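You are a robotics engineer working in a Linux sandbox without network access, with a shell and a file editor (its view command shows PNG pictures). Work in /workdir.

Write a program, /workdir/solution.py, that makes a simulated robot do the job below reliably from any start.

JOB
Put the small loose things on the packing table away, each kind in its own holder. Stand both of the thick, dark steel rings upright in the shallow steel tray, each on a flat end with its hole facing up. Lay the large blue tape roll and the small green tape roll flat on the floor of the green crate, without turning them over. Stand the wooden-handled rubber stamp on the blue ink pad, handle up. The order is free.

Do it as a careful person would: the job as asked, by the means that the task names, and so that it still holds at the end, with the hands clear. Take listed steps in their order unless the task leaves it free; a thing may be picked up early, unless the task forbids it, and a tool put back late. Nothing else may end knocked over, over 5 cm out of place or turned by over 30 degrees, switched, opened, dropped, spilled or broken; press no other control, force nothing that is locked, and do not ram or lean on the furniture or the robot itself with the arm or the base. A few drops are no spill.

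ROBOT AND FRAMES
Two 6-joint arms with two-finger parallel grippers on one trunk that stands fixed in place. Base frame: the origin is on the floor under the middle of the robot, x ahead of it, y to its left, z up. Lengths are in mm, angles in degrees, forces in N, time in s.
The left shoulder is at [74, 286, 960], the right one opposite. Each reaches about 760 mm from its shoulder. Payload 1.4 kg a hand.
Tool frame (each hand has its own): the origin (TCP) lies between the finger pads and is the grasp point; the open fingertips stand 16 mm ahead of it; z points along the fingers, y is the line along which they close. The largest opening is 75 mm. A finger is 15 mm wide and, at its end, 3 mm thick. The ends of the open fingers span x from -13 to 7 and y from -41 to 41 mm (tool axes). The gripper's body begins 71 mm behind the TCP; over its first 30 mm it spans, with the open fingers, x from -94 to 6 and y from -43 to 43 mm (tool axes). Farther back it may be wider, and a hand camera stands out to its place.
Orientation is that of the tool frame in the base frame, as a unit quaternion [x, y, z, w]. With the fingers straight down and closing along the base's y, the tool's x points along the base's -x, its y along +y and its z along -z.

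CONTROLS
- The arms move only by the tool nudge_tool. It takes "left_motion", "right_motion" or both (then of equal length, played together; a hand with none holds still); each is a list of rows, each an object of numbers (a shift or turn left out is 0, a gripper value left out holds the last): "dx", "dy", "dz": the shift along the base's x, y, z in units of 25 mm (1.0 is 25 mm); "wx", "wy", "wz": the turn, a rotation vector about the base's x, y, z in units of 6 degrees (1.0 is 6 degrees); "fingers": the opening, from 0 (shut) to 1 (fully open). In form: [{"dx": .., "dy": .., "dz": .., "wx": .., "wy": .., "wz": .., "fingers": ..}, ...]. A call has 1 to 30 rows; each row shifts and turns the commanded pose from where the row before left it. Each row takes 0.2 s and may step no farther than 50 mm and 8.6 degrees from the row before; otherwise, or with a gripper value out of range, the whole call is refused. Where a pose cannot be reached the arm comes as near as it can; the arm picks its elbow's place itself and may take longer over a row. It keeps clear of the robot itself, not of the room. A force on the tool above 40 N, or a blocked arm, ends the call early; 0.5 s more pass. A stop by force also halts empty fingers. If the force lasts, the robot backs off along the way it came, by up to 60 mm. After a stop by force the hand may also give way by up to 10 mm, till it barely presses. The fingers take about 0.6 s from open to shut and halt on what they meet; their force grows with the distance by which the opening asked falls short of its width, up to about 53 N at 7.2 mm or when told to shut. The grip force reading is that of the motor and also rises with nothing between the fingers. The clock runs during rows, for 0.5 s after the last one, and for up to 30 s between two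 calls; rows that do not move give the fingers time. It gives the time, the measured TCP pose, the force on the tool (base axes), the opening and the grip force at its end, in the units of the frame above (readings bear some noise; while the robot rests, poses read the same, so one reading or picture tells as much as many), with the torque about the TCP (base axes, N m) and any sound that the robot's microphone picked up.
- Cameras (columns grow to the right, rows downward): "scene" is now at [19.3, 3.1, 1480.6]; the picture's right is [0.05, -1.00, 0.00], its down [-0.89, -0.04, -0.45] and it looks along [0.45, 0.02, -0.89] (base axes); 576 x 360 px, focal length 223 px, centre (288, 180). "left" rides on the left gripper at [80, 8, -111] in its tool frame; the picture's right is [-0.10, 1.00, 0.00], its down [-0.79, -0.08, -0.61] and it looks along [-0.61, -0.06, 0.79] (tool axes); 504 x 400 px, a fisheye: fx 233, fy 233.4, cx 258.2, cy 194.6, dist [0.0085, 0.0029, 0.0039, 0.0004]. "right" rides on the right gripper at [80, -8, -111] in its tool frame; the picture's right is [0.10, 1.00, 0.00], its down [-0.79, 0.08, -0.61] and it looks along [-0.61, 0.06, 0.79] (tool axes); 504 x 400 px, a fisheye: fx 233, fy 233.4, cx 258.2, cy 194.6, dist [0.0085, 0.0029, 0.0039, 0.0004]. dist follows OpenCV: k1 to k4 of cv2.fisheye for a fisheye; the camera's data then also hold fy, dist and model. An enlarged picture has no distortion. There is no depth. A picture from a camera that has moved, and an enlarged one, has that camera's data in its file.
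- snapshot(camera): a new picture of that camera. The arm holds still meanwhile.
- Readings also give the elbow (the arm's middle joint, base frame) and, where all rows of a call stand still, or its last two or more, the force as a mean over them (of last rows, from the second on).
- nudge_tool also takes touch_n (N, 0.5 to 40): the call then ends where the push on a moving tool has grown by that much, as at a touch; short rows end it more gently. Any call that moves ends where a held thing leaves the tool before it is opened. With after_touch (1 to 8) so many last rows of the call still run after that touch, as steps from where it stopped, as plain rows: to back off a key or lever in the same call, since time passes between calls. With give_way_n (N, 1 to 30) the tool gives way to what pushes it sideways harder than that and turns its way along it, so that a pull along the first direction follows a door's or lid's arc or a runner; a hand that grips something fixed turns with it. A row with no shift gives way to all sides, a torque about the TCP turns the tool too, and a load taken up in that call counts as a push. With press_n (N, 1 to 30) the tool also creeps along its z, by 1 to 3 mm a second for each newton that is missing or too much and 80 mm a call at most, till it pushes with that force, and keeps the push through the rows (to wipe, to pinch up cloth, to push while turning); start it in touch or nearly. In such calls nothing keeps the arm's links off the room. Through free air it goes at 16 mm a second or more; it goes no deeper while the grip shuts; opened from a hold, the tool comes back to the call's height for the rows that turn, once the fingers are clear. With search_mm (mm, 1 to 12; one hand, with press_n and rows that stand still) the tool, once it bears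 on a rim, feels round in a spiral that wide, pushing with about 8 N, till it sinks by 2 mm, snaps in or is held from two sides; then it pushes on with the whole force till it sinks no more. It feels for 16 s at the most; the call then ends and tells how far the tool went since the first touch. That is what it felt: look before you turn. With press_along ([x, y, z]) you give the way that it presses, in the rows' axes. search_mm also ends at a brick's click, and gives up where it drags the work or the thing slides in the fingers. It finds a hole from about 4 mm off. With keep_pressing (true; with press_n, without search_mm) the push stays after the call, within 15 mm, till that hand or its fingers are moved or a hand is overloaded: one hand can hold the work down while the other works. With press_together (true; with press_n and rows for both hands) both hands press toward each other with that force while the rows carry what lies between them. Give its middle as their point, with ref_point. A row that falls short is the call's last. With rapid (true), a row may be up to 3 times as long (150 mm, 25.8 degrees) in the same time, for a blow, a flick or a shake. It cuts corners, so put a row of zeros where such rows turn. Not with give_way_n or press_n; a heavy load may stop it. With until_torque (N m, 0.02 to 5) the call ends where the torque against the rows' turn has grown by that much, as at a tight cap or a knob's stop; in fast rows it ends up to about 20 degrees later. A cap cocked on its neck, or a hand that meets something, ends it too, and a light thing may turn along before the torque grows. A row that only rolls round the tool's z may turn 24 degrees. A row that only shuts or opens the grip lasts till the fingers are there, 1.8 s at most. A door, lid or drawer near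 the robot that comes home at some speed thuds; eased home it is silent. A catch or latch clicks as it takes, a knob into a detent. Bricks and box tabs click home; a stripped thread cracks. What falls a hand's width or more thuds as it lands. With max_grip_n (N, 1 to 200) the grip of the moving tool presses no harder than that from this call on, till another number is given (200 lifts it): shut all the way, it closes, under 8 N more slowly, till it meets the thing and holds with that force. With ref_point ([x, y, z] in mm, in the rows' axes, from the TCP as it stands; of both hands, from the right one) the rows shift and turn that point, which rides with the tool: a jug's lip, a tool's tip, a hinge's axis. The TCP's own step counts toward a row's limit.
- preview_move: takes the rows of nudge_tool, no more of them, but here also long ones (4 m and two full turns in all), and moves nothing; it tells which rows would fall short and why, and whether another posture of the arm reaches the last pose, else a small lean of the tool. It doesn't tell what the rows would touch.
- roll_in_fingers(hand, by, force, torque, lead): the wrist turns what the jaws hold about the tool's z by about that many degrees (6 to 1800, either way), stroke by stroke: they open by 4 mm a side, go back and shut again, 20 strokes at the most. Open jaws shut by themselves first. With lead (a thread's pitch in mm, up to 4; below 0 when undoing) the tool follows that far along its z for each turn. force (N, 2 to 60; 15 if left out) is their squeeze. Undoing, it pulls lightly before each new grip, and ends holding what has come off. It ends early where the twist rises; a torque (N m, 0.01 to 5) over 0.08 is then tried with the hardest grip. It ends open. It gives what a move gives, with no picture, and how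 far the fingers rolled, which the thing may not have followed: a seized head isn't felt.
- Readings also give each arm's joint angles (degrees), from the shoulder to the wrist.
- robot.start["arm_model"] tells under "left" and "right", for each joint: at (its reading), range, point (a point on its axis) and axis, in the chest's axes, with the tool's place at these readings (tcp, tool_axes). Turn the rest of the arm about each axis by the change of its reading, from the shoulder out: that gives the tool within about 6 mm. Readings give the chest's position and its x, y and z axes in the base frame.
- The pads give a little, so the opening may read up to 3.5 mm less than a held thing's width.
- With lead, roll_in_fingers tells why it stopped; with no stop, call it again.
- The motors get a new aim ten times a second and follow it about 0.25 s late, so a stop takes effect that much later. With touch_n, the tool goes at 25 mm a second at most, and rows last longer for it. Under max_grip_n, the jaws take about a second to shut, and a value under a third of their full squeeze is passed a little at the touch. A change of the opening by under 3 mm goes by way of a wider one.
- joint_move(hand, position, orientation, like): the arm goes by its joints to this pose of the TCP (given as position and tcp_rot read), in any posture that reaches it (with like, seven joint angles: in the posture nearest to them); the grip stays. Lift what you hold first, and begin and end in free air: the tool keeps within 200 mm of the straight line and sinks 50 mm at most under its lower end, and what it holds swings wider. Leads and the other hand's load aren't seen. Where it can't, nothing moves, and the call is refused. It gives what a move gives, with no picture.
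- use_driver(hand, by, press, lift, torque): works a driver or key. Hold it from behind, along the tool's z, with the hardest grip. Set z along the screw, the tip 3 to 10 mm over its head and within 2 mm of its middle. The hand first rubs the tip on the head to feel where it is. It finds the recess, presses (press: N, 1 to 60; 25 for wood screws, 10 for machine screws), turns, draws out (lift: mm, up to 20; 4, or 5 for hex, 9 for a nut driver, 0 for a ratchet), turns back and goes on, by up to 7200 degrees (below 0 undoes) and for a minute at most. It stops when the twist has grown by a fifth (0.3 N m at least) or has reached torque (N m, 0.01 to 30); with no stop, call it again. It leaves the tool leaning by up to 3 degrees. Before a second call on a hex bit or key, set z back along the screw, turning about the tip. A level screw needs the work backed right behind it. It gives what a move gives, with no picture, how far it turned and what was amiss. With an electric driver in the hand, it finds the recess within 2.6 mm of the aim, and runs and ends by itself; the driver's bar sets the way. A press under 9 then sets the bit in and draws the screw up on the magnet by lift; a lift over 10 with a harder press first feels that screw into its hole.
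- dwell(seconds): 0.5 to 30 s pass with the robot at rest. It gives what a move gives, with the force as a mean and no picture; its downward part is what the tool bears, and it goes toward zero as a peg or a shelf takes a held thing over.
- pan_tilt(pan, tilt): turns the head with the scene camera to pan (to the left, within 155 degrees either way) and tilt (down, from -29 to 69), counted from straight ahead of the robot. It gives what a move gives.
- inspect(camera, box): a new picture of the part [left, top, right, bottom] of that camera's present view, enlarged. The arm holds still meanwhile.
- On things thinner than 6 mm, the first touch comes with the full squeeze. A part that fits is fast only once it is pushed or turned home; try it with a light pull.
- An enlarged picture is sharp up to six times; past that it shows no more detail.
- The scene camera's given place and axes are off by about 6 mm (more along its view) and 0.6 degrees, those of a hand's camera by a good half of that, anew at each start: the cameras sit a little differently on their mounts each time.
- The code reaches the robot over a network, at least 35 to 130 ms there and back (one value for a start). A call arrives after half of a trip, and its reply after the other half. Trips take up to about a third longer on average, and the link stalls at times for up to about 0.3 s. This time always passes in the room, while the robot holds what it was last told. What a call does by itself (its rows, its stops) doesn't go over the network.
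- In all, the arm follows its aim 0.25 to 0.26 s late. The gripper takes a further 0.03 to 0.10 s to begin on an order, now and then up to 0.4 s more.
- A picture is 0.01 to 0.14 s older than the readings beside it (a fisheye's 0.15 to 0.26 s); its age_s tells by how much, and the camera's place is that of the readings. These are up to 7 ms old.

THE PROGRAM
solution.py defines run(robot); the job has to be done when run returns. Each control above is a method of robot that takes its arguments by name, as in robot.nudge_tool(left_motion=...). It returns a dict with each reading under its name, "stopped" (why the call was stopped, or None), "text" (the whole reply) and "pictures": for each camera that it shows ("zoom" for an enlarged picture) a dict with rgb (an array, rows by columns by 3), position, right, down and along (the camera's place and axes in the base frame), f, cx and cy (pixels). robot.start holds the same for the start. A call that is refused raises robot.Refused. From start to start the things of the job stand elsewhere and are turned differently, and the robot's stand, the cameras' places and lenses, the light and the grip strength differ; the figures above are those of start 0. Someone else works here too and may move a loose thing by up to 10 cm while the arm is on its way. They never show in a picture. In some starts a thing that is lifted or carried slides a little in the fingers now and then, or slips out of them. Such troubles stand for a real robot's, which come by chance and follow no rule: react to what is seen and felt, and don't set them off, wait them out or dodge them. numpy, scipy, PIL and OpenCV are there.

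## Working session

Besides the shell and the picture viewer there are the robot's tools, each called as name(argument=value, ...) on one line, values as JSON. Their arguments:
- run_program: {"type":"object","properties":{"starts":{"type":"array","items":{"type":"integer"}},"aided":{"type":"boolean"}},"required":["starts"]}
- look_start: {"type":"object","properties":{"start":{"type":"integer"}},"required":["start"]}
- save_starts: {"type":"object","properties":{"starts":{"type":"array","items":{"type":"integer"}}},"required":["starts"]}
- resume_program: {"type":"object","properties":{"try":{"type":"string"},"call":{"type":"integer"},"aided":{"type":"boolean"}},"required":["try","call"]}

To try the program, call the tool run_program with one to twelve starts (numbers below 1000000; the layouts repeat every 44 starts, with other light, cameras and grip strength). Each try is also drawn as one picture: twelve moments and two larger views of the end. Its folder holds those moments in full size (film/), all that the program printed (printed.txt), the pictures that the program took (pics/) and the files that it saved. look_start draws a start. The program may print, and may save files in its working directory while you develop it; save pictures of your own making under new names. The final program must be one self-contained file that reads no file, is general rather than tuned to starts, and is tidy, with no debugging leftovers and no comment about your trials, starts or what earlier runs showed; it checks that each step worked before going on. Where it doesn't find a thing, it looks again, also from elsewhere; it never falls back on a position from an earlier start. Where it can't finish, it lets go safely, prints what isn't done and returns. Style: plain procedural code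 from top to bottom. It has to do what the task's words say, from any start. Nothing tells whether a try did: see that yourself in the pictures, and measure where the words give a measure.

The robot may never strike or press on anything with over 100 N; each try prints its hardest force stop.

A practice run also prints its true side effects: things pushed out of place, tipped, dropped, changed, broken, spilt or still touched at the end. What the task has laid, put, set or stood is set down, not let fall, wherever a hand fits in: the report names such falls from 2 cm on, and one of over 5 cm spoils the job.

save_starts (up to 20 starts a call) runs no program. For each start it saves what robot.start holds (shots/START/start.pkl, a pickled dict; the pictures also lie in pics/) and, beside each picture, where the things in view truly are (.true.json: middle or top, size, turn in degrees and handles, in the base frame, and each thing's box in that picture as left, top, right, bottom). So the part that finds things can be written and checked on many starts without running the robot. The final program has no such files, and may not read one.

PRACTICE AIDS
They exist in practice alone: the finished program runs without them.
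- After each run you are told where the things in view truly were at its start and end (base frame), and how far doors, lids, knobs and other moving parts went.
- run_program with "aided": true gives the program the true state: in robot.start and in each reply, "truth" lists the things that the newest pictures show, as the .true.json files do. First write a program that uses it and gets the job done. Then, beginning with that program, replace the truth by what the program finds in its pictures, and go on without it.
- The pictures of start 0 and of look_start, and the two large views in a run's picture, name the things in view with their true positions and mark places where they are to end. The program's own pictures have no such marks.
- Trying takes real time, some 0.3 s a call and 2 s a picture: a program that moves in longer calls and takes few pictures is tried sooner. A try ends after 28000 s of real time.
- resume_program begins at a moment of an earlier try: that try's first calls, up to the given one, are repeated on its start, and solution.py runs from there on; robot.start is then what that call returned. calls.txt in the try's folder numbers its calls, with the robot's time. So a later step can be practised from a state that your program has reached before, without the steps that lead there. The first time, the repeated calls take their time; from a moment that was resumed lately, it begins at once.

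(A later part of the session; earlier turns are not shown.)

View /workdir/tmp/g.png

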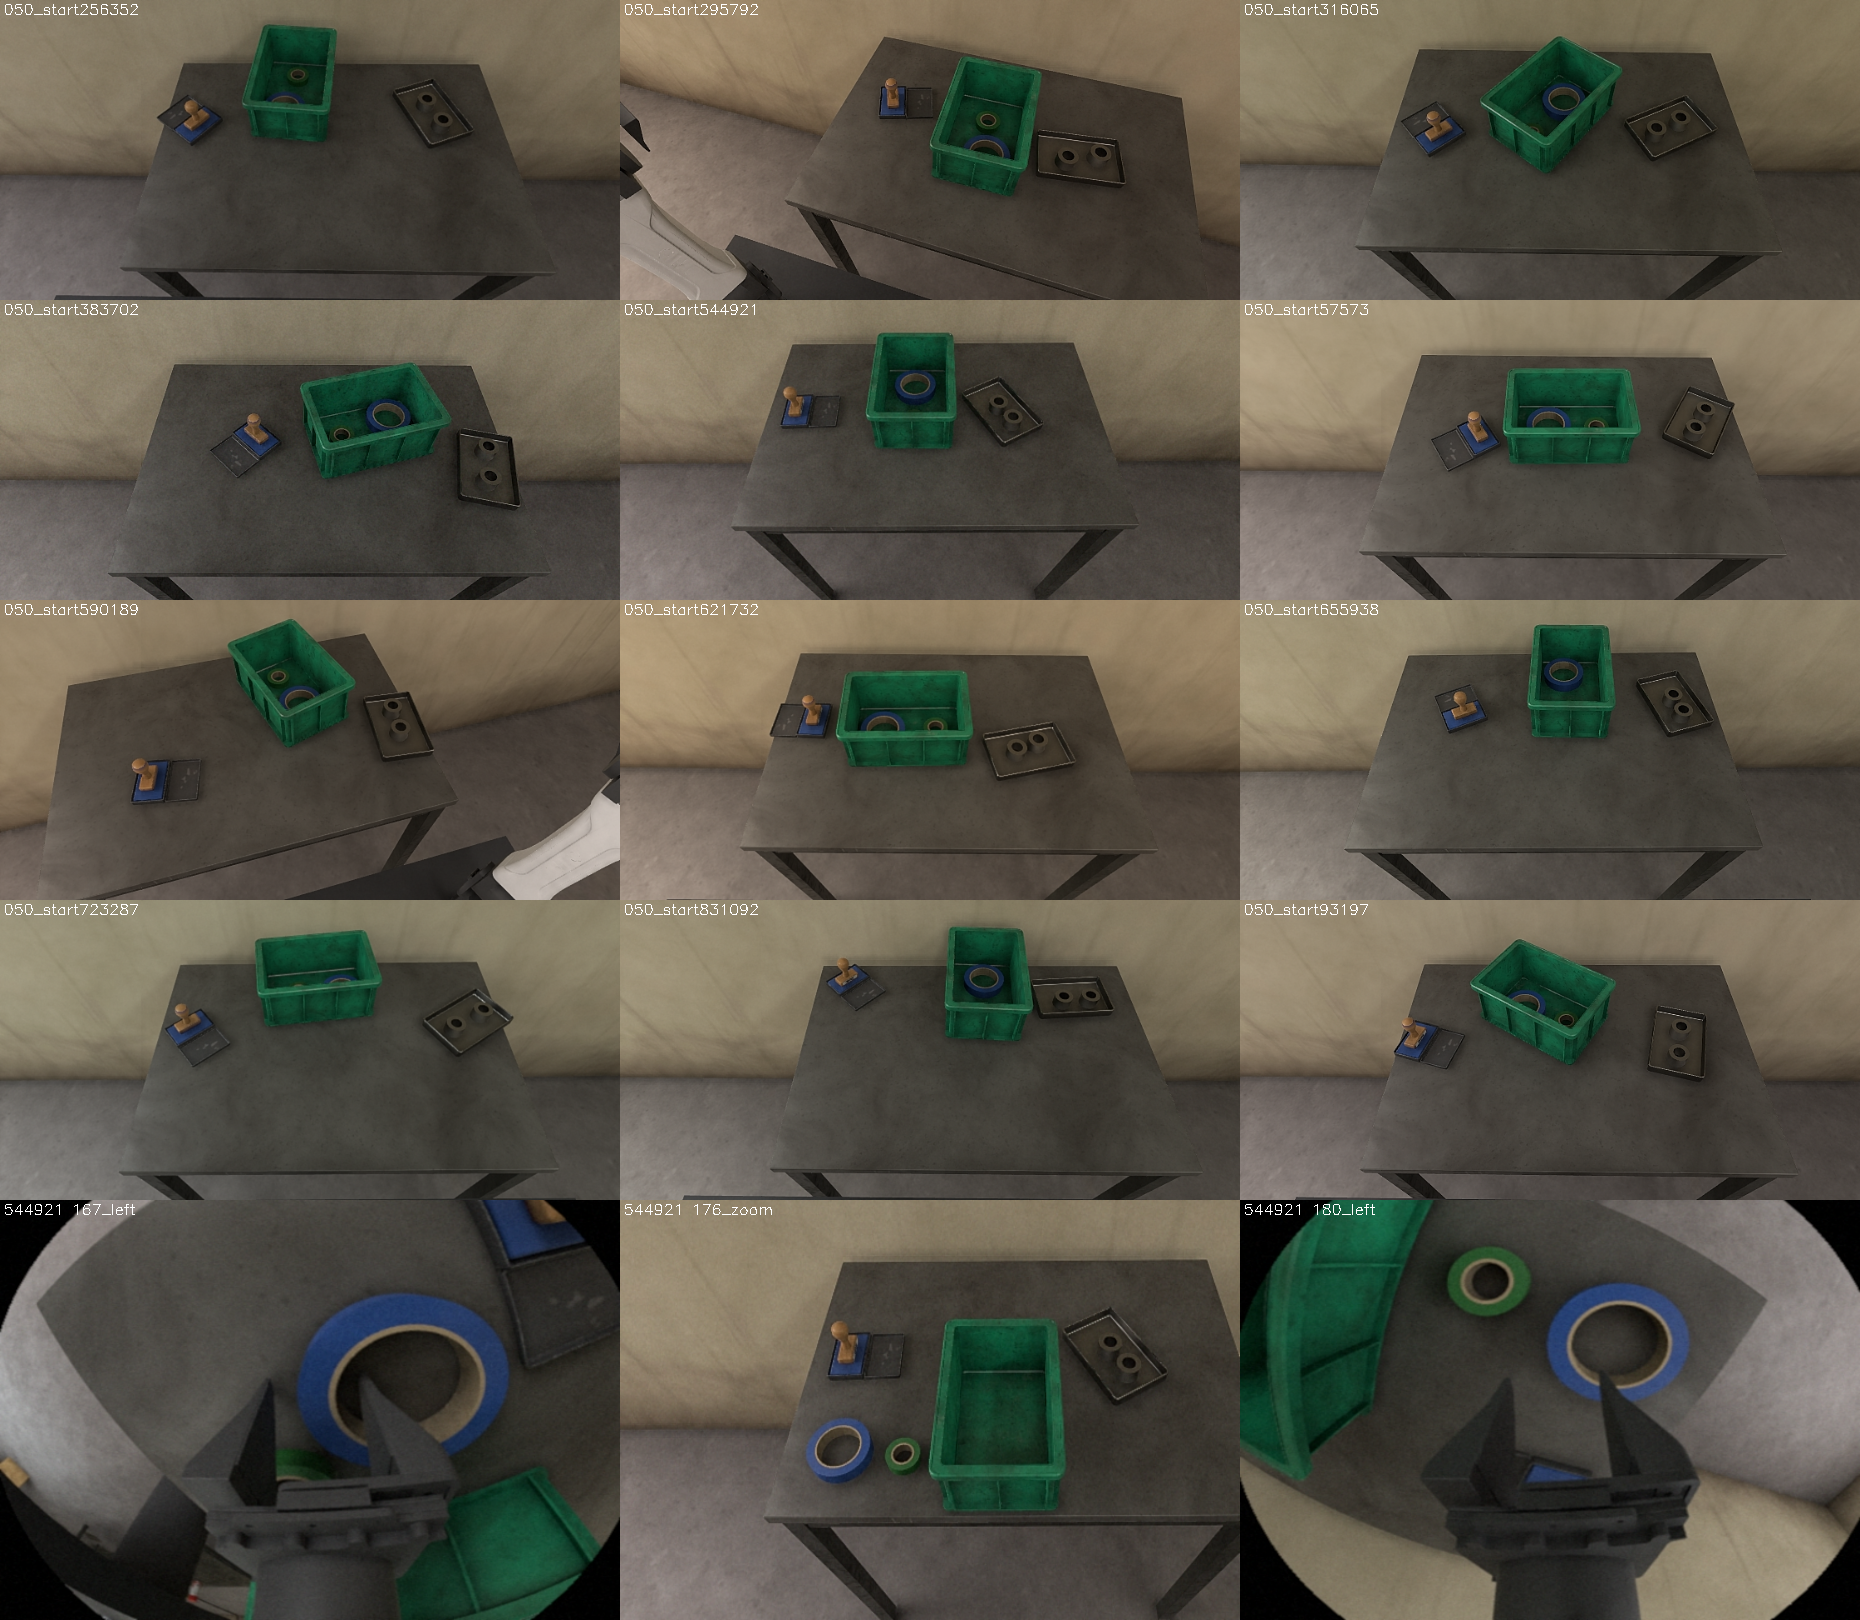

